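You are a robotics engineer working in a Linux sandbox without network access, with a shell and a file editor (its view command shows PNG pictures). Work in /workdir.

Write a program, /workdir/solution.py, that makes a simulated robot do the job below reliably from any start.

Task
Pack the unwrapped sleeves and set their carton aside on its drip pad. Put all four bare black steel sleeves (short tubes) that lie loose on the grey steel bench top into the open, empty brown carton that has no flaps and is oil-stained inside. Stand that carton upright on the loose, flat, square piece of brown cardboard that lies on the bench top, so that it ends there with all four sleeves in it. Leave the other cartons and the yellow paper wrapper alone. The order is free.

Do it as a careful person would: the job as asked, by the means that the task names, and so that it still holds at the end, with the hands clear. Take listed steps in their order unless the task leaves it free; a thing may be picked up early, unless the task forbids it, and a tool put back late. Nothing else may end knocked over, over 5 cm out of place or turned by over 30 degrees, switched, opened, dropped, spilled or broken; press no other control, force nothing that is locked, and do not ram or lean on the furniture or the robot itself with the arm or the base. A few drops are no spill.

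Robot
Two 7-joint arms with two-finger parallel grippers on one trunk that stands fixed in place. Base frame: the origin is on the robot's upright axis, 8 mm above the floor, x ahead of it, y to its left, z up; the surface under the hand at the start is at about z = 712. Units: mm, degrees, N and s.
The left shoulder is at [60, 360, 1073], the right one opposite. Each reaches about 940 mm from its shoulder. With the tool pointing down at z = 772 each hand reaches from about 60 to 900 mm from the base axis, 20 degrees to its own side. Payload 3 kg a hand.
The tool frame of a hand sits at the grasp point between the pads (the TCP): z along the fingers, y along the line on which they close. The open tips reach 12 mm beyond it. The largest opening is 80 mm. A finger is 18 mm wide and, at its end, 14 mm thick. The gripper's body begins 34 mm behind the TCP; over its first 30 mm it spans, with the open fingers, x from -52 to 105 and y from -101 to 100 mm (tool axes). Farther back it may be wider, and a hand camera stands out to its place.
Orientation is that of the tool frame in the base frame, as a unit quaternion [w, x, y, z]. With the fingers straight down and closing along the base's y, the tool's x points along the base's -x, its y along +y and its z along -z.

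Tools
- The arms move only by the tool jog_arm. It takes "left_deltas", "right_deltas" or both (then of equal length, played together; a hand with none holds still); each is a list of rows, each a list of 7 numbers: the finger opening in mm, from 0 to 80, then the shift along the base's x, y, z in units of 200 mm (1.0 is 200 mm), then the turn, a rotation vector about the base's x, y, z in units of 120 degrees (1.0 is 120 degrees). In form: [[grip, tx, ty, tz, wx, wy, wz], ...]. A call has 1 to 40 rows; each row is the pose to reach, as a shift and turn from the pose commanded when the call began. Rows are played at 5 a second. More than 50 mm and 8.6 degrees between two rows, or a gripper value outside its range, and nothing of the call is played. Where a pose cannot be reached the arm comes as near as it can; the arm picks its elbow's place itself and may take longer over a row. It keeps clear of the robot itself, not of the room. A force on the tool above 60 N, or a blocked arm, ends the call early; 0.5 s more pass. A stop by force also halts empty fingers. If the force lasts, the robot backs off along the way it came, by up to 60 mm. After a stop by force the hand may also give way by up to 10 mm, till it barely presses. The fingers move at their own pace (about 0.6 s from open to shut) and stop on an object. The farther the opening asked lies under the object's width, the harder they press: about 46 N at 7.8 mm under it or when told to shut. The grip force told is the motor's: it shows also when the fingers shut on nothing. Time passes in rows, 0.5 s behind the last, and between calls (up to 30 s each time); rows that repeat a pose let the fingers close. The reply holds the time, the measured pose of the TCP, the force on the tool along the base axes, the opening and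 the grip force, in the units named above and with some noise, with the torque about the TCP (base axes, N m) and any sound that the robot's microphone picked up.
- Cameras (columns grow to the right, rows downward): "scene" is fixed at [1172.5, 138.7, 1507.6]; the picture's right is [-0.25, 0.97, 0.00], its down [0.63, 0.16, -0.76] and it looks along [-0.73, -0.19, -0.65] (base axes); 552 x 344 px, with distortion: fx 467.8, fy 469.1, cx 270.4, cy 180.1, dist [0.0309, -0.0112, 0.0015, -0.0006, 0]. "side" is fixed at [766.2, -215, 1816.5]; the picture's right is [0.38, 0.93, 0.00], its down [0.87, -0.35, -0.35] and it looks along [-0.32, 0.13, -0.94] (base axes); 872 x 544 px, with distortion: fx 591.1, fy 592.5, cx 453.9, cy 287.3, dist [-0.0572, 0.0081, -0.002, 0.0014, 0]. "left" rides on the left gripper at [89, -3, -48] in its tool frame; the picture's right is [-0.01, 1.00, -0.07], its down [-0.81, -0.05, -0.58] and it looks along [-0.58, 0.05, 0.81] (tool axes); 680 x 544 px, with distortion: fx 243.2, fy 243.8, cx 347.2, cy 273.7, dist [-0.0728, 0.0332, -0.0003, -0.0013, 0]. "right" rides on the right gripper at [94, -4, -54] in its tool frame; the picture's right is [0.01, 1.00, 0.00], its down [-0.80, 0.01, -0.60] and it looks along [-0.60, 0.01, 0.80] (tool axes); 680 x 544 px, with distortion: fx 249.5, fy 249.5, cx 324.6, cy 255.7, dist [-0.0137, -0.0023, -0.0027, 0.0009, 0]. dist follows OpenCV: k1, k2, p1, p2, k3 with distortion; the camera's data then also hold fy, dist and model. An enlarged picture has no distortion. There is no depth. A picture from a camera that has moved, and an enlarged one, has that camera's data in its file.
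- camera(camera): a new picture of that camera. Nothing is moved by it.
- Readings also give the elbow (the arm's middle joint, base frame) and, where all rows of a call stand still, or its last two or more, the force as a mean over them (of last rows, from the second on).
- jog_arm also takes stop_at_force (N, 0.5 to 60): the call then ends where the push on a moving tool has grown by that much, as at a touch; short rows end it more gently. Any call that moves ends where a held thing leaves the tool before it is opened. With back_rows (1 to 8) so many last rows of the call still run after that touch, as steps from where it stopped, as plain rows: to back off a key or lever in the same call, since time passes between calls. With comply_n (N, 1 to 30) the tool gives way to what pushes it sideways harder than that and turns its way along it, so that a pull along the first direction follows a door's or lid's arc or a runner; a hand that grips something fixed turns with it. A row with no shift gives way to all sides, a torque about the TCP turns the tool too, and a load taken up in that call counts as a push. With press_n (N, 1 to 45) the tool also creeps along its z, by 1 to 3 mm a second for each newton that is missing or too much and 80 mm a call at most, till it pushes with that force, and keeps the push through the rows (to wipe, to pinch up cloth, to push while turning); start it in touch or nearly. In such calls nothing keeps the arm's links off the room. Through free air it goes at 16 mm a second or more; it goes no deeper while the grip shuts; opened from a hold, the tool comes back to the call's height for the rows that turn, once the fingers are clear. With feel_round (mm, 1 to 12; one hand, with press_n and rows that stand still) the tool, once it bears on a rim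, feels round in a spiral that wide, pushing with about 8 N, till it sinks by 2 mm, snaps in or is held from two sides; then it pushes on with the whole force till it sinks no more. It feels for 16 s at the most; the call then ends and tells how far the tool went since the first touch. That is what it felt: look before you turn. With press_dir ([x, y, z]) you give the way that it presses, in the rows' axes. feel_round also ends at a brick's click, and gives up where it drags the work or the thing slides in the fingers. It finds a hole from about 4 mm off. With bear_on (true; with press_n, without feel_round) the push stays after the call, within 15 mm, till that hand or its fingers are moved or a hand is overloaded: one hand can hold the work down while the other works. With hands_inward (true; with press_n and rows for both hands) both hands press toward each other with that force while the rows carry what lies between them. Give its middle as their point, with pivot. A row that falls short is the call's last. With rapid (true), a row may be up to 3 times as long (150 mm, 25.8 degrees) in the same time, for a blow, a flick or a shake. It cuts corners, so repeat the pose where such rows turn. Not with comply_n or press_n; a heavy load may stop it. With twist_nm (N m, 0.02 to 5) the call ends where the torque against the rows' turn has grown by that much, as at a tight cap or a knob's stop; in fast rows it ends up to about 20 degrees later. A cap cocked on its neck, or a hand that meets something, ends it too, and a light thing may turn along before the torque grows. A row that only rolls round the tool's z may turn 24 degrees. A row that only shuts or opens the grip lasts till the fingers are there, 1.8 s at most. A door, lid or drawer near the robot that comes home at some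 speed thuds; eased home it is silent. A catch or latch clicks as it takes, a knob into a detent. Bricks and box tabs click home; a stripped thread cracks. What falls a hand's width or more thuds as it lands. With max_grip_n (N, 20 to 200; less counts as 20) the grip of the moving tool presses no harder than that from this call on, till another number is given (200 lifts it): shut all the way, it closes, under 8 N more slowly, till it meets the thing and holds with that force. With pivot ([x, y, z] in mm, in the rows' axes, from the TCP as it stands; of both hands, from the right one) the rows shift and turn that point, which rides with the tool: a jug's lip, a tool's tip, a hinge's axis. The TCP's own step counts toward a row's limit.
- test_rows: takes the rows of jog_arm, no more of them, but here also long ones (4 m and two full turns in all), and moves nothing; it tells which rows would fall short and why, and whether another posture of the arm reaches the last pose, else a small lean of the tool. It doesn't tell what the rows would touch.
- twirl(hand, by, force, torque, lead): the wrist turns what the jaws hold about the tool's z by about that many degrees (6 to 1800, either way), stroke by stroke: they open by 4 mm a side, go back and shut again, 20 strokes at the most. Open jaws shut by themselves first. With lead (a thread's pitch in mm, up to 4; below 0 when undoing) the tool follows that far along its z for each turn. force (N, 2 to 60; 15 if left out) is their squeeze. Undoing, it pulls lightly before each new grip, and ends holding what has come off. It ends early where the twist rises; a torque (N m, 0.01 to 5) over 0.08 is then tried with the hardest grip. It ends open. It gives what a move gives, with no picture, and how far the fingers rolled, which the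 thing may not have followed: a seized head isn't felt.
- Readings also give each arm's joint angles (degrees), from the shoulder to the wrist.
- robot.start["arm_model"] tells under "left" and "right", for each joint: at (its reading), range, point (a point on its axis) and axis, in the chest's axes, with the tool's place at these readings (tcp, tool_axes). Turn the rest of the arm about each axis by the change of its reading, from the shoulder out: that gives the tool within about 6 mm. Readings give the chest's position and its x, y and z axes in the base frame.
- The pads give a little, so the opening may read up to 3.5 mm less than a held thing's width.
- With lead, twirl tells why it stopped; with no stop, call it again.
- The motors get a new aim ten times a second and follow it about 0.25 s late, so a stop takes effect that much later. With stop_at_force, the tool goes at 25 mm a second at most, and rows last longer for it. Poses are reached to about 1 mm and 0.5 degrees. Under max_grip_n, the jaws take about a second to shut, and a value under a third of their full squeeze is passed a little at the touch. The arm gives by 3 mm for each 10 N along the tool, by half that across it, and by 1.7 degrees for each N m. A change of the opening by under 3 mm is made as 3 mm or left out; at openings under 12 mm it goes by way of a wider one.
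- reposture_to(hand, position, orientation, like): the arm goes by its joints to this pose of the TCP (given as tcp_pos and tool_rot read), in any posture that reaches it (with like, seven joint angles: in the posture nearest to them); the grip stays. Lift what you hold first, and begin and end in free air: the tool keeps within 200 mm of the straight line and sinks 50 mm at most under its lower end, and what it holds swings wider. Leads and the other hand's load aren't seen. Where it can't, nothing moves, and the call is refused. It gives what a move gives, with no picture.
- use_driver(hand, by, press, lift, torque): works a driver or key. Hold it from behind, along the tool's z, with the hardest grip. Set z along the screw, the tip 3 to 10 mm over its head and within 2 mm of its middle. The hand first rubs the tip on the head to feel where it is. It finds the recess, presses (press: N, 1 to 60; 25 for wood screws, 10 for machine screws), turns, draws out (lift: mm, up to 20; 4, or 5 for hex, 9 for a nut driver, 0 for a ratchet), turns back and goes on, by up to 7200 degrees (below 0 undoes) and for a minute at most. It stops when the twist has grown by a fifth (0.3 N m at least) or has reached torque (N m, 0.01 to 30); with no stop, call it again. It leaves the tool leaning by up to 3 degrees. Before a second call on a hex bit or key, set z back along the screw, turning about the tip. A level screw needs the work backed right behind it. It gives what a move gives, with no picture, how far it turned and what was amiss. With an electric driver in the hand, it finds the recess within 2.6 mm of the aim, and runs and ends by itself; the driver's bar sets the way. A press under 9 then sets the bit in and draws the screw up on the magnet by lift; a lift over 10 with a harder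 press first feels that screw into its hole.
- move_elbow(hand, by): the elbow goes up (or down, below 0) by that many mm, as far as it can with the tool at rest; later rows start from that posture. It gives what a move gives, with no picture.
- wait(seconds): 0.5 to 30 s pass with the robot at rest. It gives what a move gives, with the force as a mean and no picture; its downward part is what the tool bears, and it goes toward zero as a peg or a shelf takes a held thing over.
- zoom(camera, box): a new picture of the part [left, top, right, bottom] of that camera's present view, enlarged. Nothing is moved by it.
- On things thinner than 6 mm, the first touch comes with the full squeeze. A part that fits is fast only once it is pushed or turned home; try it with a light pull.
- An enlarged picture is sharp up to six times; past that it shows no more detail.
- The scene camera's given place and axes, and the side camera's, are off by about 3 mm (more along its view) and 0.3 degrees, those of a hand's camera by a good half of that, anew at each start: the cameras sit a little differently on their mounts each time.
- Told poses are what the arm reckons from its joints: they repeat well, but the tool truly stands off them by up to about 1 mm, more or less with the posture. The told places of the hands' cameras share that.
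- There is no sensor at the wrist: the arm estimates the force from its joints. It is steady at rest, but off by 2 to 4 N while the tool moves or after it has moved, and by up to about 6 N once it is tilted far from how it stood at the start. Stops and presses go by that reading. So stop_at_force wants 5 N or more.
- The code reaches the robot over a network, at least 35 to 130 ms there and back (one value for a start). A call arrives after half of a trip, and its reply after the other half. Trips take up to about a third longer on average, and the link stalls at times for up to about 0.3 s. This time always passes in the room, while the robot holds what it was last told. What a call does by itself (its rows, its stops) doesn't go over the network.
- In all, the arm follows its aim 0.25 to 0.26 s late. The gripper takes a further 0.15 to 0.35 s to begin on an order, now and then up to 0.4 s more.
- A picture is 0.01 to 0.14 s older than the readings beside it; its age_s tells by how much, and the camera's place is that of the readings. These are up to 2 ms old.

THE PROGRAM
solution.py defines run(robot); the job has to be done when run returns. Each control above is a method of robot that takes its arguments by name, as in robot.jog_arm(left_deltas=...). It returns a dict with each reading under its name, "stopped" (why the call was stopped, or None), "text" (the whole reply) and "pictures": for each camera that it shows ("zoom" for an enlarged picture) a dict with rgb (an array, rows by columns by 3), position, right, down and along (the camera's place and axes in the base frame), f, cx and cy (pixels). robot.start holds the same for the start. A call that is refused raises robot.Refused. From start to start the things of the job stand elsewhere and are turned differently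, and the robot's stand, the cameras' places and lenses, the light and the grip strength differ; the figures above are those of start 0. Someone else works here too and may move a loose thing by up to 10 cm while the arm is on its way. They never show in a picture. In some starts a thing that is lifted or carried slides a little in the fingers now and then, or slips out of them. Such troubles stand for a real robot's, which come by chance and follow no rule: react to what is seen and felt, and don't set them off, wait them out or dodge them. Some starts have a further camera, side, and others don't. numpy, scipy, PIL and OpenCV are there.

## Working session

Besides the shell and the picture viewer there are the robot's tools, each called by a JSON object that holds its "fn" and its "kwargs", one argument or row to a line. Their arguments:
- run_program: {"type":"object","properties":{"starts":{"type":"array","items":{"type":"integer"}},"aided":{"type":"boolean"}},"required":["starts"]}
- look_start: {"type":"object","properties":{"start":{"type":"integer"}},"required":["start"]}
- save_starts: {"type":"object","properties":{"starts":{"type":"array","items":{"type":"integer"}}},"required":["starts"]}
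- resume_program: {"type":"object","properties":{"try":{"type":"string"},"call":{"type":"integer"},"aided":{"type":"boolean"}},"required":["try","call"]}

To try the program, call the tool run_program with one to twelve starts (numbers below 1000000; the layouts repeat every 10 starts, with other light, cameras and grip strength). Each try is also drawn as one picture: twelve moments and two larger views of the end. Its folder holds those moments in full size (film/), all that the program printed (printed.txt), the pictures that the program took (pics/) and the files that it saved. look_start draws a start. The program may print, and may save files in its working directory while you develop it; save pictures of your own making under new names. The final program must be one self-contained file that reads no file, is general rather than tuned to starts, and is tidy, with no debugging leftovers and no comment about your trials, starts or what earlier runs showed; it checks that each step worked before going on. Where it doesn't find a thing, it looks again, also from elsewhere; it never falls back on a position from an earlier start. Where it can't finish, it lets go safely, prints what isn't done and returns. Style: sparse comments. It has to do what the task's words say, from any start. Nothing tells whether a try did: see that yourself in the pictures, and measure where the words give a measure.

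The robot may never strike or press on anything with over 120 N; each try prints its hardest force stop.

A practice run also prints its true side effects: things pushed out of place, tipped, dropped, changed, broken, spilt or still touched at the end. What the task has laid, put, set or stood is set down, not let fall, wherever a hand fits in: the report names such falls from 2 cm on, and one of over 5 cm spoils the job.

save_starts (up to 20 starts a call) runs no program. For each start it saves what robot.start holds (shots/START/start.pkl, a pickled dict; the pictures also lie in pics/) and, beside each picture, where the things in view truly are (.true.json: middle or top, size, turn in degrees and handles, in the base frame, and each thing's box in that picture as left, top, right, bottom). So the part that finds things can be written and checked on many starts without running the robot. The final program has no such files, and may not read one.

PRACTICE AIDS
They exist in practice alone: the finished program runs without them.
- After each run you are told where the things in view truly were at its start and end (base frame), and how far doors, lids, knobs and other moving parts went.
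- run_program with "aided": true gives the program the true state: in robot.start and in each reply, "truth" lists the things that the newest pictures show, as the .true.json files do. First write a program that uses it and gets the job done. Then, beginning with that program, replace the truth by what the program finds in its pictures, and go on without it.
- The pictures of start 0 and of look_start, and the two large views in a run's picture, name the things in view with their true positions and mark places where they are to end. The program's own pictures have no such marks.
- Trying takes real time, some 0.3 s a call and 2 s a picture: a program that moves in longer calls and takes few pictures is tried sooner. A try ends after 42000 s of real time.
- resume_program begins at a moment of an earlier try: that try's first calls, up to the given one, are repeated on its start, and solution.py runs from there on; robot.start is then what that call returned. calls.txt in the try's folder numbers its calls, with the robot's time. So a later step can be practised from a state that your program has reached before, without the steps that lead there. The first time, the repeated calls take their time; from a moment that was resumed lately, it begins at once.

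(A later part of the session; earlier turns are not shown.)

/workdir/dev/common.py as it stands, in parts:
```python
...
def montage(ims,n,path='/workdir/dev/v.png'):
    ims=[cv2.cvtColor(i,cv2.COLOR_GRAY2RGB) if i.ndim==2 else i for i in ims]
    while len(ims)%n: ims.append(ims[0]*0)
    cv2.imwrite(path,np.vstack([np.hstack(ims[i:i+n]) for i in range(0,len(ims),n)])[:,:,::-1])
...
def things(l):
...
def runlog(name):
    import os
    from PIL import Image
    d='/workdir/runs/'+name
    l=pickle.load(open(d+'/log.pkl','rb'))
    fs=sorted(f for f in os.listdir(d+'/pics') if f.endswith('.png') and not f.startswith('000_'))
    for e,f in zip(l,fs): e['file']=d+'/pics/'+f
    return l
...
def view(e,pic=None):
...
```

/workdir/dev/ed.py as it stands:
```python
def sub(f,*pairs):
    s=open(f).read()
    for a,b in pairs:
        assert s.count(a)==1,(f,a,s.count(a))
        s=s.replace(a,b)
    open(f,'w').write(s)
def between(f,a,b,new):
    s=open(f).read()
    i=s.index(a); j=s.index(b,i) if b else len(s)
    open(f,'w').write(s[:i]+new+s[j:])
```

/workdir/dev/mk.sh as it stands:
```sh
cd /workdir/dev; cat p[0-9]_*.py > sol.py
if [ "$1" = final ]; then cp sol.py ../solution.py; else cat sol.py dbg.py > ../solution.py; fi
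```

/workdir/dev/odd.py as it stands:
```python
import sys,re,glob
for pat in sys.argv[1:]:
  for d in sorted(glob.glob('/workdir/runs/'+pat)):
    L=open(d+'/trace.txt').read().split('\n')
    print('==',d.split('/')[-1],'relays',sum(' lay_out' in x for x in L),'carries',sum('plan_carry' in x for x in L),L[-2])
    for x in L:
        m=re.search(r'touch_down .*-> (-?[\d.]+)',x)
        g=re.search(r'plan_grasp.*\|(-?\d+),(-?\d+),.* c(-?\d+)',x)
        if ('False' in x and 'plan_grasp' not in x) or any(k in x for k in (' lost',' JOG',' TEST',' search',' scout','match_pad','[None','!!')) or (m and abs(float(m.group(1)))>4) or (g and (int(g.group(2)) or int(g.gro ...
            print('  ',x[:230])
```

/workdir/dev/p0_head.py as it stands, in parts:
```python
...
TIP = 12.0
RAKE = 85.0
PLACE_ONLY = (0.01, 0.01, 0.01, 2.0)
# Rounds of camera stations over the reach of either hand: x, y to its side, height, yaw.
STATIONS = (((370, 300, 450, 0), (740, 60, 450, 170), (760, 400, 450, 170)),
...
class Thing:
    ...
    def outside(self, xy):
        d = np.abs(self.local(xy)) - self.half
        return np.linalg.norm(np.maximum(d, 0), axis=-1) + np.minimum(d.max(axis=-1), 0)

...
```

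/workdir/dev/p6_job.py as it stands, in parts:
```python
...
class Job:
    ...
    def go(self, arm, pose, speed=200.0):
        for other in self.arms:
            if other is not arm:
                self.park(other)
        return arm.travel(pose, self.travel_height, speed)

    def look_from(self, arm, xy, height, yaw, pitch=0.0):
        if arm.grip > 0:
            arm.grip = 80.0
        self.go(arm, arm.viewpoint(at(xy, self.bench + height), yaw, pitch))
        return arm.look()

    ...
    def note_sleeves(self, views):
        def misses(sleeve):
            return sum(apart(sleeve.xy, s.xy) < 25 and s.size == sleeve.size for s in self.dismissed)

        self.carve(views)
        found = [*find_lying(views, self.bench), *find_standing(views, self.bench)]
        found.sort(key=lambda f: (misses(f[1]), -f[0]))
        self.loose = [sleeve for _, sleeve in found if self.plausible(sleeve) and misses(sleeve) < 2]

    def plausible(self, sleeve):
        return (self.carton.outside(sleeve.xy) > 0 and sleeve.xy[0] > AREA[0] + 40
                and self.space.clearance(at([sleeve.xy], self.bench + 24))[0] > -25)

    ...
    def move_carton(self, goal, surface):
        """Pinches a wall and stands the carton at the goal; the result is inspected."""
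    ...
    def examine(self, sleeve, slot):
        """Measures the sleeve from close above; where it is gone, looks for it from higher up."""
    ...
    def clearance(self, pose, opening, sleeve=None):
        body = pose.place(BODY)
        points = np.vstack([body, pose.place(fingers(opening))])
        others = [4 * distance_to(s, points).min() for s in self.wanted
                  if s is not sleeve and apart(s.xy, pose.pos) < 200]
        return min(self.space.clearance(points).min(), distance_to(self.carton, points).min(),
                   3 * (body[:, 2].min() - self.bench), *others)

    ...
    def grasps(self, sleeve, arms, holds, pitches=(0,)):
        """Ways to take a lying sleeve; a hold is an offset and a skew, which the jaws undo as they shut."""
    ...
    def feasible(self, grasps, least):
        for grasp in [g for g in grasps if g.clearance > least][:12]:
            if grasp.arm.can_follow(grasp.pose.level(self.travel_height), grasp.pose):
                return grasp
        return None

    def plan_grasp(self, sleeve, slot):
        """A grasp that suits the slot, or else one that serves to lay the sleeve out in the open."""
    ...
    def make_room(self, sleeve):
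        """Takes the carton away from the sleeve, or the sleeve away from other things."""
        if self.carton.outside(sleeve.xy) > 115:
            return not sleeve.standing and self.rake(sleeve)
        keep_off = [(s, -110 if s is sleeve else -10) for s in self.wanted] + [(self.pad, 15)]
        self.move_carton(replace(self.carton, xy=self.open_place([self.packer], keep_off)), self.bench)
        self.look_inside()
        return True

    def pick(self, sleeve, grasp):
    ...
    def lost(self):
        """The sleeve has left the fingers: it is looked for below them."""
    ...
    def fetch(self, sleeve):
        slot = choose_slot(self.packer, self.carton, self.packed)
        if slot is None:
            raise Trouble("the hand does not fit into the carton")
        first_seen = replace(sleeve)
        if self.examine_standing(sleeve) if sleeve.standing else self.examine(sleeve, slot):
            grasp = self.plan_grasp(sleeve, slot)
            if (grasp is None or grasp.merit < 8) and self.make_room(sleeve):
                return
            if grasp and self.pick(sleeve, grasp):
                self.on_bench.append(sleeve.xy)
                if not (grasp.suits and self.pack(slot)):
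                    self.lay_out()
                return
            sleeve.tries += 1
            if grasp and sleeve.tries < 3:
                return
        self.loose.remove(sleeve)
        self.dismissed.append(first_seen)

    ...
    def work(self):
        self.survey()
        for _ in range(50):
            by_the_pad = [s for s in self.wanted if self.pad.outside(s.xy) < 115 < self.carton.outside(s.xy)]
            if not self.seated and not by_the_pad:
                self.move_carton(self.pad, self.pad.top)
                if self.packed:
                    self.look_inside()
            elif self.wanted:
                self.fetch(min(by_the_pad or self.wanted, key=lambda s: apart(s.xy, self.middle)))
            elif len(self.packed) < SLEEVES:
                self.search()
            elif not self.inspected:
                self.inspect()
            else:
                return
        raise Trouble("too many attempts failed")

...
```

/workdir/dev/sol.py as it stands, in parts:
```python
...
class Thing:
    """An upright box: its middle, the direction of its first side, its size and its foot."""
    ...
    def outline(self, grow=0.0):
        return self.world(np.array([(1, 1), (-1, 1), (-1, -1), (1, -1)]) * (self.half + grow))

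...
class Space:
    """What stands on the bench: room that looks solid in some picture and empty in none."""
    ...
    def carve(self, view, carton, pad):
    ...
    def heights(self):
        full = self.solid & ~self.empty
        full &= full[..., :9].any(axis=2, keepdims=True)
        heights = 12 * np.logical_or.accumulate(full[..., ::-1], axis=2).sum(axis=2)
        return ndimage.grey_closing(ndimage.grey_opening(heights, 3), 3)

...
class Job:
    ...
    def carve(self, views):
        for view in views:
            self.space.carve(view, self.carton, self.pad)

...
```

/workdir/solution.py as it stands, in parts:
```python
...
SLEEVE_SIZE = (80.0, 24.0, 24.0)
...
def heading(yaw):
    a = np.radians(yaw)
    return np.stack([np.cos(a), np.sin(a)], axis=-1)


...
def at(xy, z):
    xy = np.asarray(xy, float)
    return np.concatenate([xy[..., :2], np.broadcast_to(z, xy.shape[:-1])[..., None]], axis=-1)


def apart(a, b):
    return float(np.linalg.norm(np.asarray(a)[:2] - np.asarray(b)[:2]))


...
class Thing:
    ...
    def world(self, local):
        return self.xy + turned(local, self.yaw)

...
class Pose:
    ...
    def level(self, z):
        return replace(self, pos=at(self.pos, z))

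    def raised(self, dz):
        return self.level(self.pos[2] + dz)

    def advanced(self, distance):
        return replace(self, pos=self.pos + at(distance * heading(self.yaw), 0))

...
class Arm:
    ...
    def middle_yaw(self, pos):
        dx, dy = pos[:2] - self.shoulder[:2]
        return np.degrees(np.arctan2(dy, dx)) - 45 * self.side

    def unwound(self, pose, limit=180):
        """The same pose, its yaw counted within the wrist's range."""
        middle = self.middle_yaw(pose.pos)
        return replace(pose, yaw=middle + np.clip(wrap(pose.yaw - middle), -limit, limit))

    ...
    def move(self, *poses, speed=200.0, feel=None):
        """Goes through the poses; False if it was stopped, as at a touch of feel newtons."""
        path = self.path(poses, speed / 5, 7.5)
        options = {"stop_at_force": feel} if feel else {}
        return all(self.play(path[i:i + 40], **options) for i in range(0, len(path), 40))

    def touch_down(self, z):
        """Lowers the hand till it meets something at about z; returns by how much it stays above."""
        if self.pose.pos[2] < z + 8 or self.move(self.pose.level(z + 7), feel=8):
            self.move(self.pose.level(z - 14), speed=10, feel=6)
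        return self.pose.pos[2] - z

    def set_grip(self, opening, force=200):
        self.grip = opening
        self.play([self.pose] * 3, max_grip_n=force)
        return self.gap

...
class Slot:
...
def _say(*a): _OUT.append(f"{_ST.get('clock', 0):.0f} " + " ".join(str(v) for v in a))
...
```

```bash
cd /workdir/dev; cat > t_space.py <<'EOF'
from common import *
from sol import *
import sys,glob
ims=[]; names=set()
for d in sorted(sum((glob.glob('/workdir/runs/'+p) for p in sys.argv[1:]),[])):
    l=runlog(d.split('/')[-1]); sp=Space(l[7]['bench'])
    for i,e in enumerate(l):
        names|={t['name'] for t in e['truth']}
        if any(k in e['tag'] for k in ('overview','corner_views','examine','scout','look_around')):
            r=e if e['carton'] else l[6]
            if i>5 and 'corner_views' in e['tag']: r=l[min(i+2,len(l)-1)]
            sp.carve(view(e),Thing(**r['carton']),Thing(**r['pad']))
    h=sp.heights(); im=cv2.applyColorMap(np.clip(h*1.4,0,255).astype(np.uint8),cv2.COLORMAP_JET)[:,:,::-1]*(h>0)[...,None]
    im=np.ascontiguousarray(cv2.resize(im.astype(np.uint8),None,fx=2,fy=2,interpolation=cv2.INTER_NEAREST))
    C,Pd,S=things(l[:6])
    for t in [C,Pd]+S:
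        if t: cv2.polylines(im,[((t.outline()-sp.cells[0,0])/3)[:,::-1].round().astype(np.int32)],True,(255,255,255))
    im[0]=im[:,0]=128
    ims.append(im)
montage(ims,3); print(names)
EOF
python t_space.py '007*'
```

```text
{'loose paper wrapper', 'steel sleeve', 'flapped carton left flap', 'flapped carton right flap', 'flapped carton near flap', 'paper wrapper', 'lined carton right flap', 'empty carton', 'cardboard pad', 'crumpled plastic bag', 'flapped carton'}
```

View /workdir/dev/v.png

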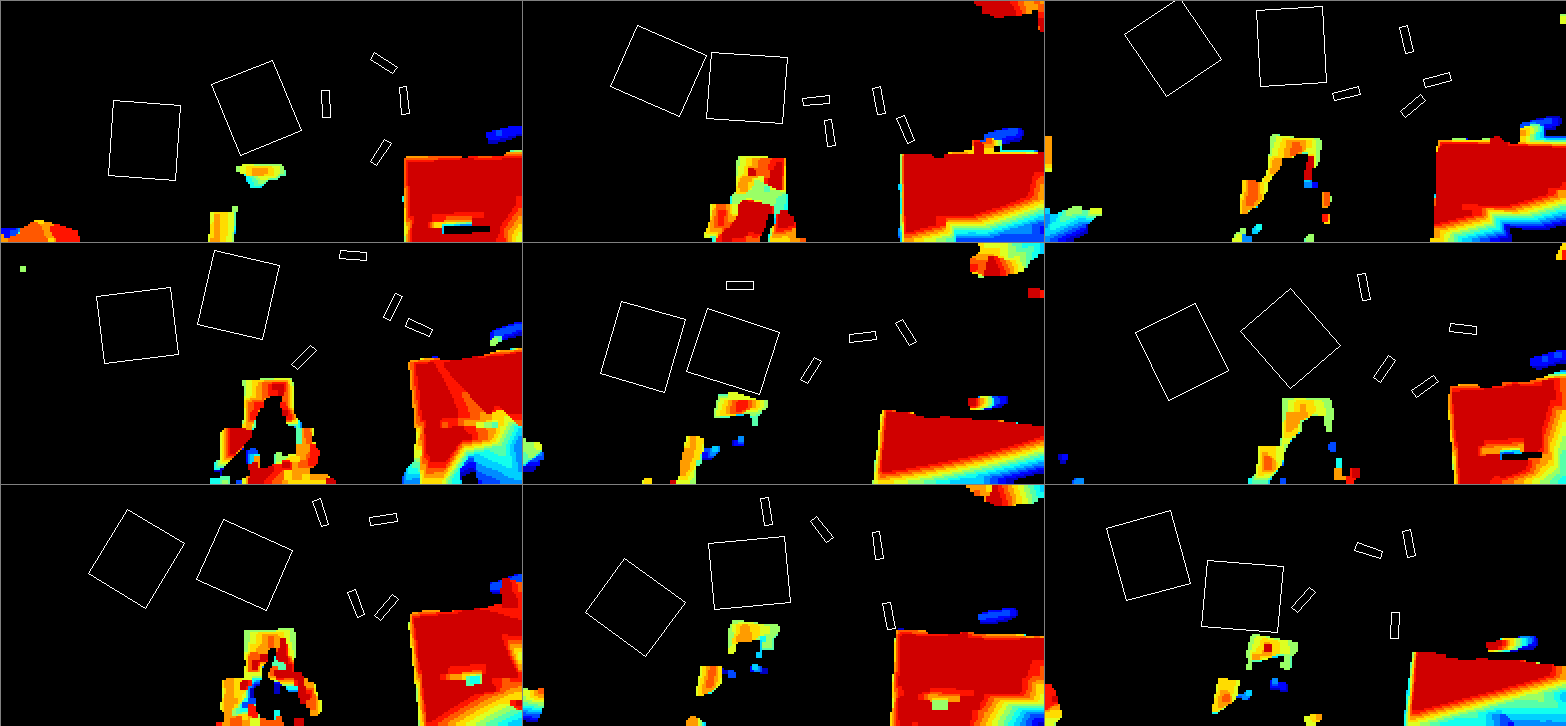

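```bash
cd /workdir/dev; python - <<'EOF'
from ed import *
sub('p6_job.py',("""        self.loose = [sleeve for _, sleeve in found if self.plausible(sleeve) and misses(sleeve) < 2]
""","""        self.loose = []
        for _, sleeve in found:
            twin = any(s.size != sleeve.size and apart(s.xy, sleeve.xy) < 60 for s in self.loose)
            if self.plausible(sleeve) and misses(sleeve) < 2 and not twin:
                self.loose.append(sleeve)
"""))
EOF
cat > mis.py <<'EOF'


_LAY = [(558,-23),(592,-12),(533,-107),(408,-39),(427,-66),(598,-148),(558,-43),(512,-47),(536,-99),(606,-186)]
def _take(job, xy, arm, holds=((0, 0),), pitch=0):
    s = min(job.wanted, key=lambda s: apart(s.xy, xy))
    job.examine(s, Slot(None, None, 0))
    g = job.feasible(job.grasps(s, [arm], holds, (pitch,)), 5)
    assert job.pick(s, g)
    return g
def _put(job, arm, xy, yaw):
    p = min((arm.unwound(Pose(at(xy, job.bench + 13), yaw + f)) for f in (0, 180)), key=lambda p: abs(p.yaw - arm.middle_yaw(p.pos)))
    job.go(arm, p.raised(40)); arm.touch_down(p.pos[2]); arm.set_grip(40.); arm.move(p.level(job.travel_height))
def _shove(job, arm, xy, yaw, dist):
    p = arm.unwound(Pose(at(xy - 27 * heading(yaw), job.bench + 17), yaw)); arm.grip = 25.
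    job.go(arm, p.raised(50)); arm.move(p, feel=8); arm.move(p.advanced(dist + 6), speed=10, feel=10); arm.move(arm.pose.advanced(-15), arm.pose.advanced(-15).level(job.travel_height))
def m_stand(job):
    arm = job.arms[0]
    g = _take(job, (450, 250), arm, [(-15, 0)], 46)
    p = Pose(at(g.pose.pos, job.bench + 57), g.pose.yaw, -44)
    arm.move(arm.pose.level(job.bench + 120), p.level(job.bench + 120)); arm.touch_down(p.pos[2]); arm.set_grip(60.); arm.move(p.raised(100))
def m_pallet(job, d=55):
    arm = job.arms[0]
    y = 560.; xs = np.arange(500, 900., 2)
    job.carve([job.look_from(arm, (720, 500), 380, 0, 20)])
    x = xs[np.argmax(job.space.clearance(at(np.stack([xs, xs * 0 + y], 1), job.bench + 80)) < 0)]
    _take(job, (520, 450), arm); _put(job, arm, np.array([x - 130, y]), 90); _shove(job, arm, np.array([x - 130, y]), 0, 130 - d)
def m_pad(job):
    arm = job.arms[1]
    _take(job, (450, 0), arm); _put(job, arm, job.pad.xy + (-165, 0), 80)
def m_carton(job):
    arm = job.arms[1]
    job.move_carton(job.pad, job.pad.top); job.fetch(min(job.wanted, key=lambda s: apart(s.xy, job.middle)))
    c = job.carton; w = max((0, 90, 180, 270), key=lambda w: heading(c.yaw + w)[1]); xy = c.world(heading(w) * (c.half + 125))
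    _take(job, (450, 0), arm); _put(job, arm, xy, c.yaw + w + 90); _shove(job, arm, xy, c.yaw + w + 180, 88)
    job.loose.insert(0, Thing(xy, 0., SLEEVE_SIZE, job.bench)); return True
def m_padwrong(job):
    job.pad.xy = job.pad.xy + (50, 60); job.pad.yaw += 20; return True
def m_padwrong2(job):
    job.pad.xy = job.pad.xy + (-20, 12); return True
def m_full(job):
    job.move_carton(job.pad, job.pad.top)
    while len(job.packed) < 4: job.fetch(min(job.wanted, key=lambda s: apart(s.xy, job.middle)))
    job.move_carton(replace(job.carton, xy=job.carton.xy + (10, 90), yaw=job.carton.yaw + 15), job.pad.top); return True
def m_drop(job, h=200):
    arm = job.arms[1]
    _take(job, (450, 0), arm); c = job.carton
    job.go(arm, Pose(at(c.xy + (40, 30), job.bench + h), 30.)); arm.set_grip(60.); job.lost(); return True
_survey = Job.survey
def _survey2(self):
    _survey(self)
    k = int(np.argmin([apart(self.carton.xy, p) for p in _LAY]))
    keep = MISCHIEF[k](self) if k in MISCHIEF else True
    _say("!! mischief done")
    if not keep:
        _survey(self)
Job.survey = _survey2
EOF
sh mk.sh; (cat mis.py; echo "MISCHIEF={0:m_stand,3:m_stand,4:m_pallet,1:m_pad,5:m_carton,7:m_padwrong,9:m_full,2:m_padwrong2}") >> ../solution.py
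```

```text
(no output)
```

{"fn": "run_program", "kwargs": {
  "starts": [40,41,44,45,47,49],
  "aided": true
}}

```text
start 40: the program ran to its end; ended at 431 s after 189 calls; force stops 0; side effects: none; picture: runs/008_start40/film.png
truly, at the start (base frame, mm): steel sleeve middle [447.0, 319.0, 724.0], turned 2.0 degrees; empty carton middle [558.0, -23.0, 769.0], turned -178.0 degrees; steel sleeve middle [345.0, 112.0, 724.0], turned -6.0 degrees; steel sleeve middle [644.0, 166.0, 724.0], turned -92.0 degrees; steel sleeve middle [542.0, 164.0, 724.0], turned -53.0 degrees; cardboard pad middle [543.0, -351.0, 714.0], turned 178.0 degrees; flapped carton near flap middle [746.0, -25.0, 805.0], turned to 186.0 degrees (shut 0.0, open 186.0); flapped carton right flap middle [894.0, -144.0, 819.0], turned to 178.0 degrees (shut 0.0, open 178.0); crumpled plastic bag middle [902.0, -42.0, 834.0]
truly, at the end (base frame, mm): steel sleeve middle [589.0, -332.0, 735.0], turned 38.0 degrees; empty carton middle [542.0, -350.0, 774.0], turned -92.0 degrees; steel sleeve middle [543.0, -300.0, 735.0], turned 63.0 degrees; steel sleeve middle [557.0, -400.0, 735.0], turned 113.0 degrees; steel sleeve middle [493.0, -338.0, 735.0], turned -42.0 degrees; cardboard pad middle [543.0, -351.0, 714.0], turned 178.0 degrees
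truly, parts that move: flapped carton near flap turns from 0 (shut) to 186 (open) degrees: 186 at the start, 186 to 186 on the way, 186 at the end; flapped carton right flap turns from 0 (shut) to 178 (open) degrees: 178 at the start, 178 to 178 on the way, 178 at the end; flapped carton left flap turns from 0 (shut) to 130 (open) degrees: 130 at the start, 130 to 130 on the way, 130 at the end
Done: the carton stands on its pad with all four sleeves in it.

start 41: the program ran to its end; ended at 46 s after 18 calls; force stops 0; side effects: none; picture: runs/008_start41/film.png
truly, at the start (base frame, mm): steel sleeve middle [580.0, 196.0, 739.0], turned 1.0 degrees; empty carton middle [592.0, -12.0, 785.0], turned 112.0 degrees; steel sleeve middle [458.0, 370.0, 739.0], turned -123.0 degrees; steel sleeve middle [726.0, 361.0, 739.0], turned 147.0 degrees; steel sleeve middle [570.0, 431.0, 739.0], turned -175.0 degrees; cardboard pad middle [690.0, -348.0, 730.0], turned 176.0 degrees; flapped carton near flap middle [825.0, 0.0, 821.0], turned to 186.0 degrees (shut 0.0, open 186.0); flapped carton right flap middle [972.0, -119.0, 834.0], turned to 178.0 degrees (shut 0.0, open 178.0); crumpled plastic bag middle [980.0, -17.0, 849.0]
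truly, at the end (base frame, mm): steel sleeve middle [580.0, 196.0, 739.0], turned 1.0 degrees; empty carton middle [592.0, -12.0, 785.0], turned 112.0 degrees; steel sleeve middle [458.0, 370.0, 739.0], turned -123.0 degrees; steel sleeve middle [726.0, 361.0, 739.0], turned 147.0 degrees; steel sleeve middle [570.0, 431.0, 739.0], turned -175.0 degrees; cardboard pad middle [690.0, -348.0, 730.0], turned 176.0 degrees
truly, parts that move: flapped carton near flap turns from 0 (shut) to 186 (open) degrees: 186 at the start, 186 to 186 on the way, 186 at the end; flapped carton right flap turns from 0 (shut) to 178 (open) degrees: 178 at the start, 178 to 178 on the way, 178 at the end; flapped carton left flap turns from 0 (shut) to 130 (open) degrees: 130 at the start, 130 to 130 on the way, 130 at the end
Not done: 'NoneType' object has no attribute 'arm'. The carton is not on its pad and holds 0 of 4 sleeves.

start 44: the program ran to its end; ended at 52 s after 20 calls; force stops 0; side effects: none; picture: runs/008_start44/film.png
truly, at the start (base frame, mm): steel sleeve middle [615.0, 131.0, 727.0], turned 135.0 degrees; empty carton middle [427.0, -66.0, 772.0], turned -103.0 degrees; steel sleeve middle [309.0, 278.0, 727.0], turned -94.0 degrees; steel sleeve middle [463.0, 398.0, 727.0], turned -26.0 degrees; steel sleeve middle [526.0, 476.0, 727.0], turned -114.0 degrees; cardboard pad middle [519.0, -369.0, 717.0], turned 97.0 degrees; flapped carton near flap middle [742.0, 26.0, 809.0], turned to 186.0 degrees (shut 0.0, open 186.0)
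truly, at the end (base frame, mm): steel sleeve middle [615.0, 131.0, 727.0], turned 135.0 degrees; empty carton middle [427.0, -66.0, 772.0], turned -103.0 degrees; steel sleeve middle [309.0, 278.0, 727.0], turned -94.0 degrees; steel sleeve middle [463.0, 398.0, 727.0], turned -26.0 degrees; steel sleeve middle [526.0, 476.0, 727.0], turned -114.0 degrees; cardboard pad middle [519.0, -369.0, 717.0], turned 97.0 degrees
truly, parts that move: flapped carton near flap turns from 0 (shut) to 186 (open) degrees: 186 at the start, 186 to 186 on the way, 186 at the end; flapped carton left flap turns from 0 (shut) to 130 (open) degrees: 130 at the start, 130 to 130 on the way, 130 at the end; flapped carton right flap turns from 0 (shut) to 178 (open) degrees: 178 at the start, 178 to 178 on the way, 178 at the end; lined carton right flap turns from 0 (shut) to 256 (open) degrees: 256 at the start, 256 to 256 on the way, 256 at the end
Not done: 'NoneType' object has no attribute 'arm'. The carton is not on its pad and holds 0 of 4 sleeves.

start 45: the program ran to its end; ended at 2160 s after 1076 calls; force stops 0; side effects: none; picture: runs/008_start45/film.png
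truly, at the start (base frame, mm): steel sleeve middle [399.0, -128.0, 722.0], turned 89.0 degrees; empty carton middle [598.0, -149.0, 768.0], turned -18.0 degrees; steel sleeve middle [540.0, 370.0, 722.0], turned -149.0 degrees; steel sleeve middle [554.0, 241.0, 722.0], turned -84.0 degrees; steel sleeve middle [654.0, 85.0, 722.0], turned 148.0 degrees; cardboard pad middle [583.0, -419.0, 713.0], turned 164.0 degrees; flapped carton near flap middle [789.0, -130.0, 804.0], turned to 186.0 degrees (shut 0.0, open 186.0); flapped carton right flap middle [916.0, -271.0, 817.0], turned to 178.0 degrees (shut 0.0, open 178.0); crumpled plastic bag middle [940.0, -172.0, 833.0]
truly, at the end (base frame, mm): steel sleeve middle [688.0, -364.0, 734.0], turned -103.0 degrees; empty carton middle [588.0, -376.0, 773.0], turned 70.0 degrees; steel sleeve middle [540.0, 370.0, 722.0], turned -149.0 degrees; steel sleeve middle [554.0, 241.0, 722.0], turned -84.0 degrees; steel sleeve middle [628.0, -261.0, 723.0], turned 163.0 degrees; cardboard pad middle [590.0, -379.0, 713.0], turned 161.0 degrees
truly, parts that move: flapped carton near flap turns from 0 (shut) to 186 (open) degrees: 186 at the start, 186 to 203.8 on the way, 203.8 at the end; flapped carton right flap turns from 0 (shut) to 178 (open) degrees: 178 at the start, 178 to 178 on the way, 178 at the end; flapped carton left flap turns from 0 (shut) to 130 (open) degrees: 130 at the start, 130 to 130 on the way, 130 at the end
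Not done: too many attempts failed. The carton is on its pad and holds 1 of 4 sleeves.

start 47: the program ran to its end; ended at 434 s after 199 calls; force stops 0; side effects: none; picture: runs/008_start47/film.png
truly, at the start (base frame, mm): steel sleeve middle [375.0, 369.0, 727.0], turned 97.0 degrees; empty carton middle [512.0, -47.0, 773.0], turned 156.0 degrees; steel sleeve middle [628.0, 287.0, 727.0], turned 21.0 degrees; steel sleeve middle [355.0, 181.0, 727.0], turned -161.0 degrees; steel sleeve middle [639.0, 378.0, 727.0], turned -40.0 degrees; cardboard pad middle [493.0, -372.0, 718.0], turned -31.0 degrees; flapped carton near flap middle [770.0, 28.0, 809.0], turned to 186.0 degrees (shut 0.0, open 186.0)
truly, at the end (base frame, mm): steel sleeve middle [546.0, -381.0, 738.0], turned 10.0 degrees; empty carton middle [493.0, -374.0, 778.0], turned 60.0 degrees; steel sleeve middle [483.0, -426.0, 738.0], turned 85.0 degrees; steel sleeve middle [458.0, -340.0, 738.0], turned 110.0 degrees; steel sleeve middle [516.0, -328.0, 738.0], turned -120.0 degrees; cardboard pad middle [492.0, -373.0, 718.0], turned -30.0 degrees
truly, parts that move: flapped carton near flap turns from 0 (shut) to 186 (open) degrees: 186 at the start, 186 to 186 on the way, 186 at the end; flapped carton left flap turns from 0 (shut) to 130 (open) degrees: 130 at the start, 130 to 130 on the way, 130 at the end; flapped carton right flap turns from 0 (shut) to 178 (open) degrees: 178 at the start, 178 to 178 on the way, 178 at the end
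Done: the carton stands on its pad with all four sleeves in it.

start 49: the program ran to its end; ended at 372 s after 175 calls; force stops 0; side effects: none; picture: runs/008_start49/film.png
truly, at the start (base frame, mm): steel sleeve middle [469.0, 193.0, 741.0], turned 71.0 degrees; empty carton middle [606.0, -186.0, 786.0], turned -5.0 degrees; steel sleeve middle [447.0, 313.0, 741.0], turned 11.0 degrees; steel sleeve middle [693.0, 272.0, 741.0], turned -2.0 degrees; steel sleeve middle [617.0, -4.0, 741.0], turned 138.0 degrees; cardboard pad middle [484.0, -468.0, 731.0], turned -165.0 degrees; flapped carton near flap middle [796.0, -101.0, 822.0], turned to 186.0 degrees (shut 0.0, open 186.0)
truly, at the end (base frame, mm): steel sleeve middle [561.0, -462.0, 752.0], turned 57.0 degrees; empty carton middle [489.0, -467.0, 791.0], turned -75.0 degrees; steel sleeve middle [421.0, -489.0, 752.0], turned 154.0 degrees; steel sleeve middle [454.0, -445.0, 752.0], turned -50.0 degrees; steel sleeve middle [494.0, -520.0, 752.0], turned 80.0 degrees; cardboard pad middle [488.0, -474.0, 731.0], turned -165.0 degrees
truly, parts that move: flapped carton near flap turns from 0 (shut) to 186 (open) degrees: 186 at the start, 186 to 186 on the way, 186 at the end; flapped carton left flap turns from 0 (shut) to 130 (open) degrees: 130 at the start, 130 to 130 on the way, 130 at the end; flapped carton right flap turns from 0 (shut) to 178 (open) degrees: 178 at the start, 178 to 178 on the way, 178 at the end
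Done: the carton stands on its pad with all four sleeves in it.
```

```bash
cd /workdir/dev; python odd.py '008_start4[079]' | cut -c1-170; grep -hE "standing|t90|t89" ../runs/008_start40/trace.txt | cut -c1-260; echo; awk '/mischief done/{f=1} f' ../runs/008_start45/trace.txt | grep -vE "refit|choose_slot|corner_views$|look_inside$" | head -48 | cut -c1-190
```

```text
== 008_start40 relays 2 carries 1 cpu 50
   40    TEST left hand would fall short: row 9 (row 9: joint 5, 7 at its end (1 is at the shoulder); short by 61.0 mm and 0.0 degrees; no clear posture reaches the last 
   40    TEST left hand would fall short: row 9 (row 9: joint 5, 7 at its end (1 is at the shoulder); short by 61.0 mm and 0.0 degrees; no clear posture reaches the last 
   70 touch_down [l 771.95] -> -6.35 
   73 !! mischief done
   116 carton_shifted  -> False 
   341 plan_grasp  -> G(l P(464,320,775|105,-32,0) d-20 o60 c110) 
   362 touch_down [l 728.64] -> 11.66 
== 008_start47 relays 3 carries 2 cpu 53
   29 !! mischief done
   45 carton_shifted  -> False 
   71 match_pad  -> <493,-373,60 z717> 
   82 carton_shifted  -> False 
   105 match_pad  -> <493,-373,58 z717> 
   339 scout [ <641,376,140 z717>] -> None 
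   339 plan_grasp  -> G(l P(653,366,732|-56,34,0) d-16 o56 c27) 
   429 match_pad  -> <497,-373,60 z717> 
== 008_start49 relays 1 carries 3 cpu 49
   42 carton_shifted  -> False 
   306 carton_shifted  -> False 
   328 !! mischief done
   328    TEST right hand would fall short: row 6, 7, 8, 9 (row 6: joint 2, 7 at its end (1 is at the shoulder); short by 4.0 mm and 91.0 degrees; another posture of the 
   339 carton_shifted  -> False 
   360 match_pad  -> <485,-479,106 z731> 
29 find_standing  -> [[0.44 <652,130,0 z715>] [0.39 <655,168,0 z715>] [0.39 <415,312,0 z715>] [0.37 <460,320,0 z715>] [0.34 <300,-700,0 z715>] [0.33 <825,25,0 z715>] [0.32 <595,658,0 z715>] [0.31 <900,-150,0 z715>] [0.31 <638,-438,0 z715>] [0.30 <442,-428,0 z7
76   pic8 c34 l overview s(464,320,752,159,t90)
101 find_standing  -> [[0.61 <462,320,0 z715>] [0.46 <652,132,0 z715>] [0.39 <655,168,0 z715>] [0.34 <825,25,0 z715>] [0.32 <900,-150,0 z715>] [0.31 <638,-440,0 z715>] [0.31 <292,-642,0 z715>] [0.31 <600,660,0 z715>] [0.31 <645,-268,0 z715>] [0.31 <440,-430,0 
341 find_standing  -> [[0.69 <464,320,0 z714>]] 
341 examine_standing [ <464,320,0 z715>] -> True 

162 !! mischief done
166   pic16 c75 r examine s(625,-270,723,164,t112)
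166 find_lying  -> [[0.83 <626,-267,160 z712>]] 
170   pic17 c77 r examine
170 find_lying  -> [[0.83 <626,-272,164 z712>]] 
170 examine [ <626,-272,164 z712> S(P(609,-421,831|24,0,0) d25)] -> True 
170 scout [ <626,-272,164 z712>] -> None 
170 plan_grasp  -> None 
170 plan_carry  -> [[[ 579.6 -418.     0. ] [ 539.6 -348.7    0. ] [ 539.6 -348.7    0. ] [ 555.   -45.     0. ] [ 555.   -45.     0. ]] 0 -270.00] 
175   pic18 c80 r move_carton
181   pic19 c84 r carton_shifted s(582,-471,734,-81,t2) e(580,-420,773,74,t0)
181 carton_shifted  -> False 
192 touch_down [r 802.42] -> -0.92 
200   pic20 c92 r corner_views s(563,-96,729,-81,t20) e(557,-46,768,74,t0)
205 inspect  -> None [<558,-46,253 z712> [195.88 224.09 114.52] <583,-419,73 z712>]
207 find_packed  -> [<562,-96,100 z718>] 
207 make_room  -> True 
207 plan_carry  -> [[[ 555.6  -46.2    0. ] [ 535.6  -80.9    0. ] [ 535.6  -80.9    0. ] [ 582.8 -419.2   -0.2] [ 582.8 -419.2   -0.2]] 0 -270.00] 
213   pic23 c99 r move_carton
219   pic24 c103 r carton_shifted s(563,-97,729,-81,t21) e(557,-48,768,73,t0)
219 carton_shifted  -> False 
229 touch_down [r 807.42] -> -0.12 
236   pic25 c111 r corner_views s(608,-465,734,-81,t99) e(585,-418,773,73,t0) c(585,-417,713,164,t0)
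242 inspect  -> None [<586,-418,253 z717> [195.88 224.09 114.52] <583,-419,73 z712>]
244 find_packed  -> [<606,-466,100 z723>] 
249   pic28 c117 r examine
249 find_lying  -> [[0.85 <624,-272,166 z712>]] 
249 examine [ <624,-272,166 z712> S(P(561,-427,831|-66,0,0) d25)] -> True 
249 scout [ <624,-272,166 z712>] -> None 
249 plan_grasp  -> None 
249 plan_carry  -> [[[ 584.3 -418.6    0. ] [ 544.3 -349.3    0. ] [ 544.3 -349.3    0. ] [ 555.   -45.     0. ] [ 555.   -45.     0. ]] 0 -270.00] 
255   pic29 c120 r move_carton
261   pic30 c124 r carton_shifted s(607,-466,734,-81,t100) e(584,-420,773,74,t0) c(584,-417,713,164,t0)
261 carton_shifted  -> False 
271 touch_down [r 802.42] -> 0.48 
279   pic31 c132 r corner_views s(593,-89,729,-81,t163) e(556,-45,768,74,t0)
285 inspect  -> None [<557,-45,253 z712> [195.88 224.09 114.52] <583,-419,73 z712>]
287 find_packed  -> [<590,-88,100 z718>] 
287 make_room  -> True 
287 plan_carry  -> [[[ 555.   -45.5    0. ] [ 535.   -80.1    0. ] [ 535.   -80.1    0. ] [ 582.8 -419.2   -0.1] [ 582.8 -419.2   -0.1]] 0 -270.00] 
292   pic34 c139 r move_carton
298   pic35 c143 r carton_shifted s(593,-90,729,-81,t165) e(556,-47,768,74,t0)
298 carton_shifted  -> False 
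308 touch_down [r 807.42] -> -0.32 
316   pic36 c151 r corner_views s(652,-456,734,-81,t48) e(584,-419,773,73,t0) c(587,-414,713,164,t0)
321 inspect  -> None [<585,-418,253 z717> [195.88 224.09 114.52] <583,-419,73 z712>]
323 find_packed  -> [<648,-457,100 z723>] 
328   pic39 c157 r examine
```

```bash
cd /workdir/dev; python - <<'EOF'
from common import *
l=runlog('008_start45')
last=None
for i,e in enumerate(l):
    for t in e['truth']:
        if t['name']=='flapped carton near flap':
            k=tuple(t['centre'])
            if k!=last: print(i,e['clock'],{a:b for a,b in t.items() if a!='box'} if last is None else k)
            last=k
EOF
grep -E "plan_carry|JOG|match_pad" ../runs/008_start45/trace.txt | cut -c1-170 | awk 'NR>6' | head -24
```

```text
1 9.8 {'name': 'flapped carton near flap', 'centre': [789.0, -130.0, 804.0], 'handles': [[733.0, -119.0, 798.0]], 'moves': 'turns', 'axis': [-0.18, -0.98, 0.0], 'pivot': [858.0, -143.0, 811.0], 'now': 186.0, 'shut_open': [0.0, 186.0]}
16 166.2 (795.0, -131.0, 783.0)
365 plan_carry  -> [[[ 556.1  -45.9    0. ] [ 536.1  -80.5    0. ] [ 536.1  -80.5    0. ] [ 582.8 -419.2    0.1] [ 582.8 -419.2    0.1]] 0 -270.00] 
399 match_pad  -> <587,-407,74 z712> 
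407 plan_carry  -> [[[ 583.5 -417.8    0. ] [ 563.5 -383.1    0. ] [ 563.5 -383.1    0. ] [ 555.   -45.     0. ] [ 555.   -45.     0. ]] 0 -270.00] 
443 plan_carry  -> [[[ 555.3  -46.8    0. ] [ 535.3  -81.5    0. ] [ 586.8 -407.2    0. ] [ 586.8 -407.2    0.1] [ 586.8 -407.2    0.1]] 0 -270.00] 
485 plan_carry  -> [[[ 588.1 -407.1    0. ] [ 548.1 -337.8    0. ] [ 548.1 -337.8    0. ] [ 555.   -45.     0. ] [ 555.   -45.     0. ]] 0 -270.00] 
523 plan_carry  -> [[[ 555.1  -45.7    0. ] [ 535.1  -80.3    0. ] [ 535.1  -80.3    0. ] [ 586.8 -407.2   -0.2] [ 586.8 -407.2   -0.2]] 0 -270.00] 
567 plan_carry  -> [[[ 588.3 -406.3    0. ] [ 548.3 -337.1    0. ] [ 548.3 -337.1    0. ] [ 555.   -45.     0. ] [ 555.   -45.     0. ]] 0 -270.00] 
605 plan_carry  -> [[[ 555.2  -45.5    0. ] [ 535.2  -80.1    0. ] [ 535.2  -80.1    0. ] [ 586.8 -407.2   -0.2] [ 586.8 -407.2   -0.2]] 0 -270.00] 
650 plan_carry  -> [[[ 588.  -407.4    0. ] [ 548.  -338.1    0. ] [ 548.  -338.1    0. ] [ 555.   -45.     0. ] [ 555.   -45.     0. ]] 0 -270.00] 
686 plan_carry  -> [[[ 554.   -45.7    0. ] [ 534.   -80.3    0. ] [ 586.8 -407.2    0. ] [ 586.8 -407.2   -0.4] [ 586.8 -407.2   -0.4]] 0 -270.00] 
729 plan_carry  -> [[[ 588.1 -405.7    0. ] [ 548.1 -336.4    0. ] [ 548.1 -336.4    0. ] [ 555.   -45.     0. ] [ 555.   -45.     0. ]] 0 -270.00] 
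765 plan_carry  -> [[[ 555.1  -46.6    0. ] [ 535.1  -81.3    0. ] [ 586.8 -407.2    0. ] [ 586.8 -407.2    0. ] [ 586.8 -407.2    0. ]] 0 -270.00] 
801 match_pad  -> <599,-399,74 z712> 
809 plan_carry  -> [[[ 586.6 -406.9    0. ] [ 546.6 -337.6    0. ] [ 546.6 -337.6    0. ] [ 555.   -45.     0. ] [ 555.   -45.     0. ]] 0 -270.00] 
847 plan_carry  -> [[[ 555.   -46.8    0. ] [ 515.  -116.1    0. ] [ 515.  -116.1    0. ] [ 598.8 -399.2   -0.2] [ 598.8 -399.2   -0.2]] 0 -270.00] 
882 match_pad  -> <591,-395,72 z712> 
890 plan_carry  -> [[[ 600.  -399.6    0. ] [ 560.  -330.4    0. ] [ 557.  -159.1    0. ] [ 555.   -45.     0. ] [ 555.   -45.     0. ]] 0 -270.00] 
926 plan_carry  -> [[[ 555.8  -46.9    0. ] [ 515.8 -116.2    0. ] [ 515.8 -116.2    0. ] [ 590.8 -395.2   -2. ] [ 590.8 -395.2   -2. ]] 0 -270.00] 
960 match_pad  -> <595,-391,74 z712> 
968 plan_carry  -> [[[ 592.4 -395.1    0. ] [ 552.4 -325.8    0. ] [ 552.4 -325.8    0. ] [ 555.   -45.     0. ] [ 555.   -45.     0. ]] 0 -270.00] 
1006 plan_carry  -> [[[ 554.1  -45.9    0. ] [ 514.1 -115.2    0. ] [ 562.5 -280.8    0. ] [ 594.8 -391.2    1.8] [ 594.8 -391.2    1.8]] 0 -270.00] 
1042 match_pad  -> <591,-387,72 z712> 
1050 plan_carry  -> [[[ 595.8 -393.     0. ] [ 555.8 -323.7    0. ] [ 555.8 -323.7    0. ] [ 555.   -45.     0. ] [ 555.   -45.     0. ]] 0 -270.00] 
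1087 plan_carry  -> [[[ 554.1  -46.8    0. ] [ 534.1  -81.4    0. ] [ 590.8 -387.2    0. ] [ 590.8 -387.2   -2.3] [ 590.8 -387.2   -2.3]] 0 -270.00] 
```

```bash
cd /workdir/dev; awk '$1>=28 && $1<=163' ../runs/008_start45/trace.txt | grep -vE "refit|choose_slot|find_" | cut -c1-170; ls ../runs/008_start45/film; python - <<'EOF'
from common import *
l=runlog('008_start45')
for i,e in enumerate(l[:18]):
    print(i,e['clock'],[t['now'] for t in e['truth'] if t['name']=='flapped carton near flap'],end='; ')
EOF
```

```text
28   pic5 c14 r overview
28 survey  -> None [<598,-148,162 z709> [195.88 224.09 114.52] <583,-419,73 z709>]
28 plan_carry  -> [[[ 597.6 -148.5    0. ] [ 557.6 -148.5    0. ] [ 557.6 -148.5    0. ] [ 582.8 -419.2   91.3] [ 582.8 -419.2   91.3]] 0 -90.00] 
36   pic6 c17 r move_carton
43   pic7 c21 r carton_shifted e(599,-149,768,-18,t0)
43 carton_shifted  -> False 
54 touch_down [r 804.89] -> 0.11 
59   pic8 c29 r corner_views e(581,-419,773,73,t0) c(583,-418,713,164,t0)
65   pic9 c31 r corner_views
65 inspect  -> None [<581,-418,253 z714> [195.88 224.09 114.52] <583,-419,73 z709>]
71   pic10 c33 r examine
71 examine [ <401,-128,88 z709> S(P(580,-452,829|-82,0,0) d18)] -> True 
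71 plan_grasp  -> G(r P(400,-146,721|88,0,0) d18 o50 c99) 
77   pic11 c37 r pick
82 touch_down [r 721.38] -> 1.52 
82 correct_bench [ 2.52] -> None 
86 pick  -> True 
92   pic12 c43 r aim s(577,-457,927,-82,t0)
105 touch_down [r 736.40] -> -1.40 
112   pic13 c53 r look_inside s(583,-469,733,-81,t0)
112 pack  -> True 
118   pic14 c55 r examine
118 examine [ <652,84,148 z709> S(None d0)] -> True 
123   pic15 c59 r pick
129 touch_down [r 723.90] -> -1.60 
132 pick  -> True 
140 touch_down [r 724.90] -> -1.10 
162 !! mischief done
00_0s.png
01_106s.png
02_316s.png
03_579s.png
04_740s.png
05_1019s.png
06_1338s.png
07_1497s.png
08_1657s.png
09_1814s.png
10_2012s.png
11_2160s.png
0 4.5 []; 1 9.8 [186.0]; 2 12.2 []; 3 20.3 []; 4 25.6 [186.0]; 5 28.0 [186.0]; 6 36.3 [186.0]; 7 43.0 [186.0]; 8 59.3 []; 9 65.1 [186.0]; 10 70.7 [186.0]; 11 76.8 [186.0]; 12 92.4 [186.0]; 13 111.5 [186.0]; 14 117.7 [186.0]; 15 123.2 [186.0]; 16 166.2 [203.8]; 17 169.7 [203.8]; 
```

```bash
cd /workdir/dev; python - <<'EOF'
from ed import *
sub('p6_job.py',("""            by_the_pad = [s for s in self.wanted if self.pad.outside(s.xy) < 115 < self.carton.outside(s.xy)]
""","""            by_the_pad = [s for s in self.wanted
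                          if self.pad.outside(s.xy) < min(ELBOW_ROOM, self.carton.outside(s.xy) - 30)]
"""),
("self.carton.outside(sleeve.xy) > 115:","self.carton.outside(sleeve.xy) > ELBOW_ROOM:"),
("(s, -110 if s is sleeve else -10)","(s, -ELBOW_ROOM if s is sleeve else -10)"),
("""            grasp = self.plan_grasp(sleeve, slot)
            if (grasp is None or grasp.merit < 8) and self.make_room(sleeve):
""","""            sleeve.tries += 1
            grasp = self.plan_grasp(sleeve, slot)
            if (grasp is None or grasp.merit < 8) and sleeve.tries < 3 and self.make_room(sleeve):
"""),
("""            sleeve.tries += 1
            if grasp and sleeve.tries < 3:""","""            if grasp and sleeve.tries < 4:"""))
sub('p0_head.py',("RAKE = 85.0\n","RAKE = 85.0\nELBOW_ROOM = 115.0\n"))
sub('mis.py',("_take(job, (520, 450), arm)","_take(job, (420, 330), arm)"),
("xy = c.world(heading(w) * (c.half + 125))","xy = c.world(heading(w) * (c.half + 125)); assert xy[0] < 600"))
EOF
sh mk.sh; (cat mis.py; echo "MISCHIEF={0:m_carton,3:m_drop,4:m_pallet,8:m_pad,2:m_padwrong2, 9:lambda j:m_pallet(j,42)}") >> ../solution.py
```

```text
(no output)
```

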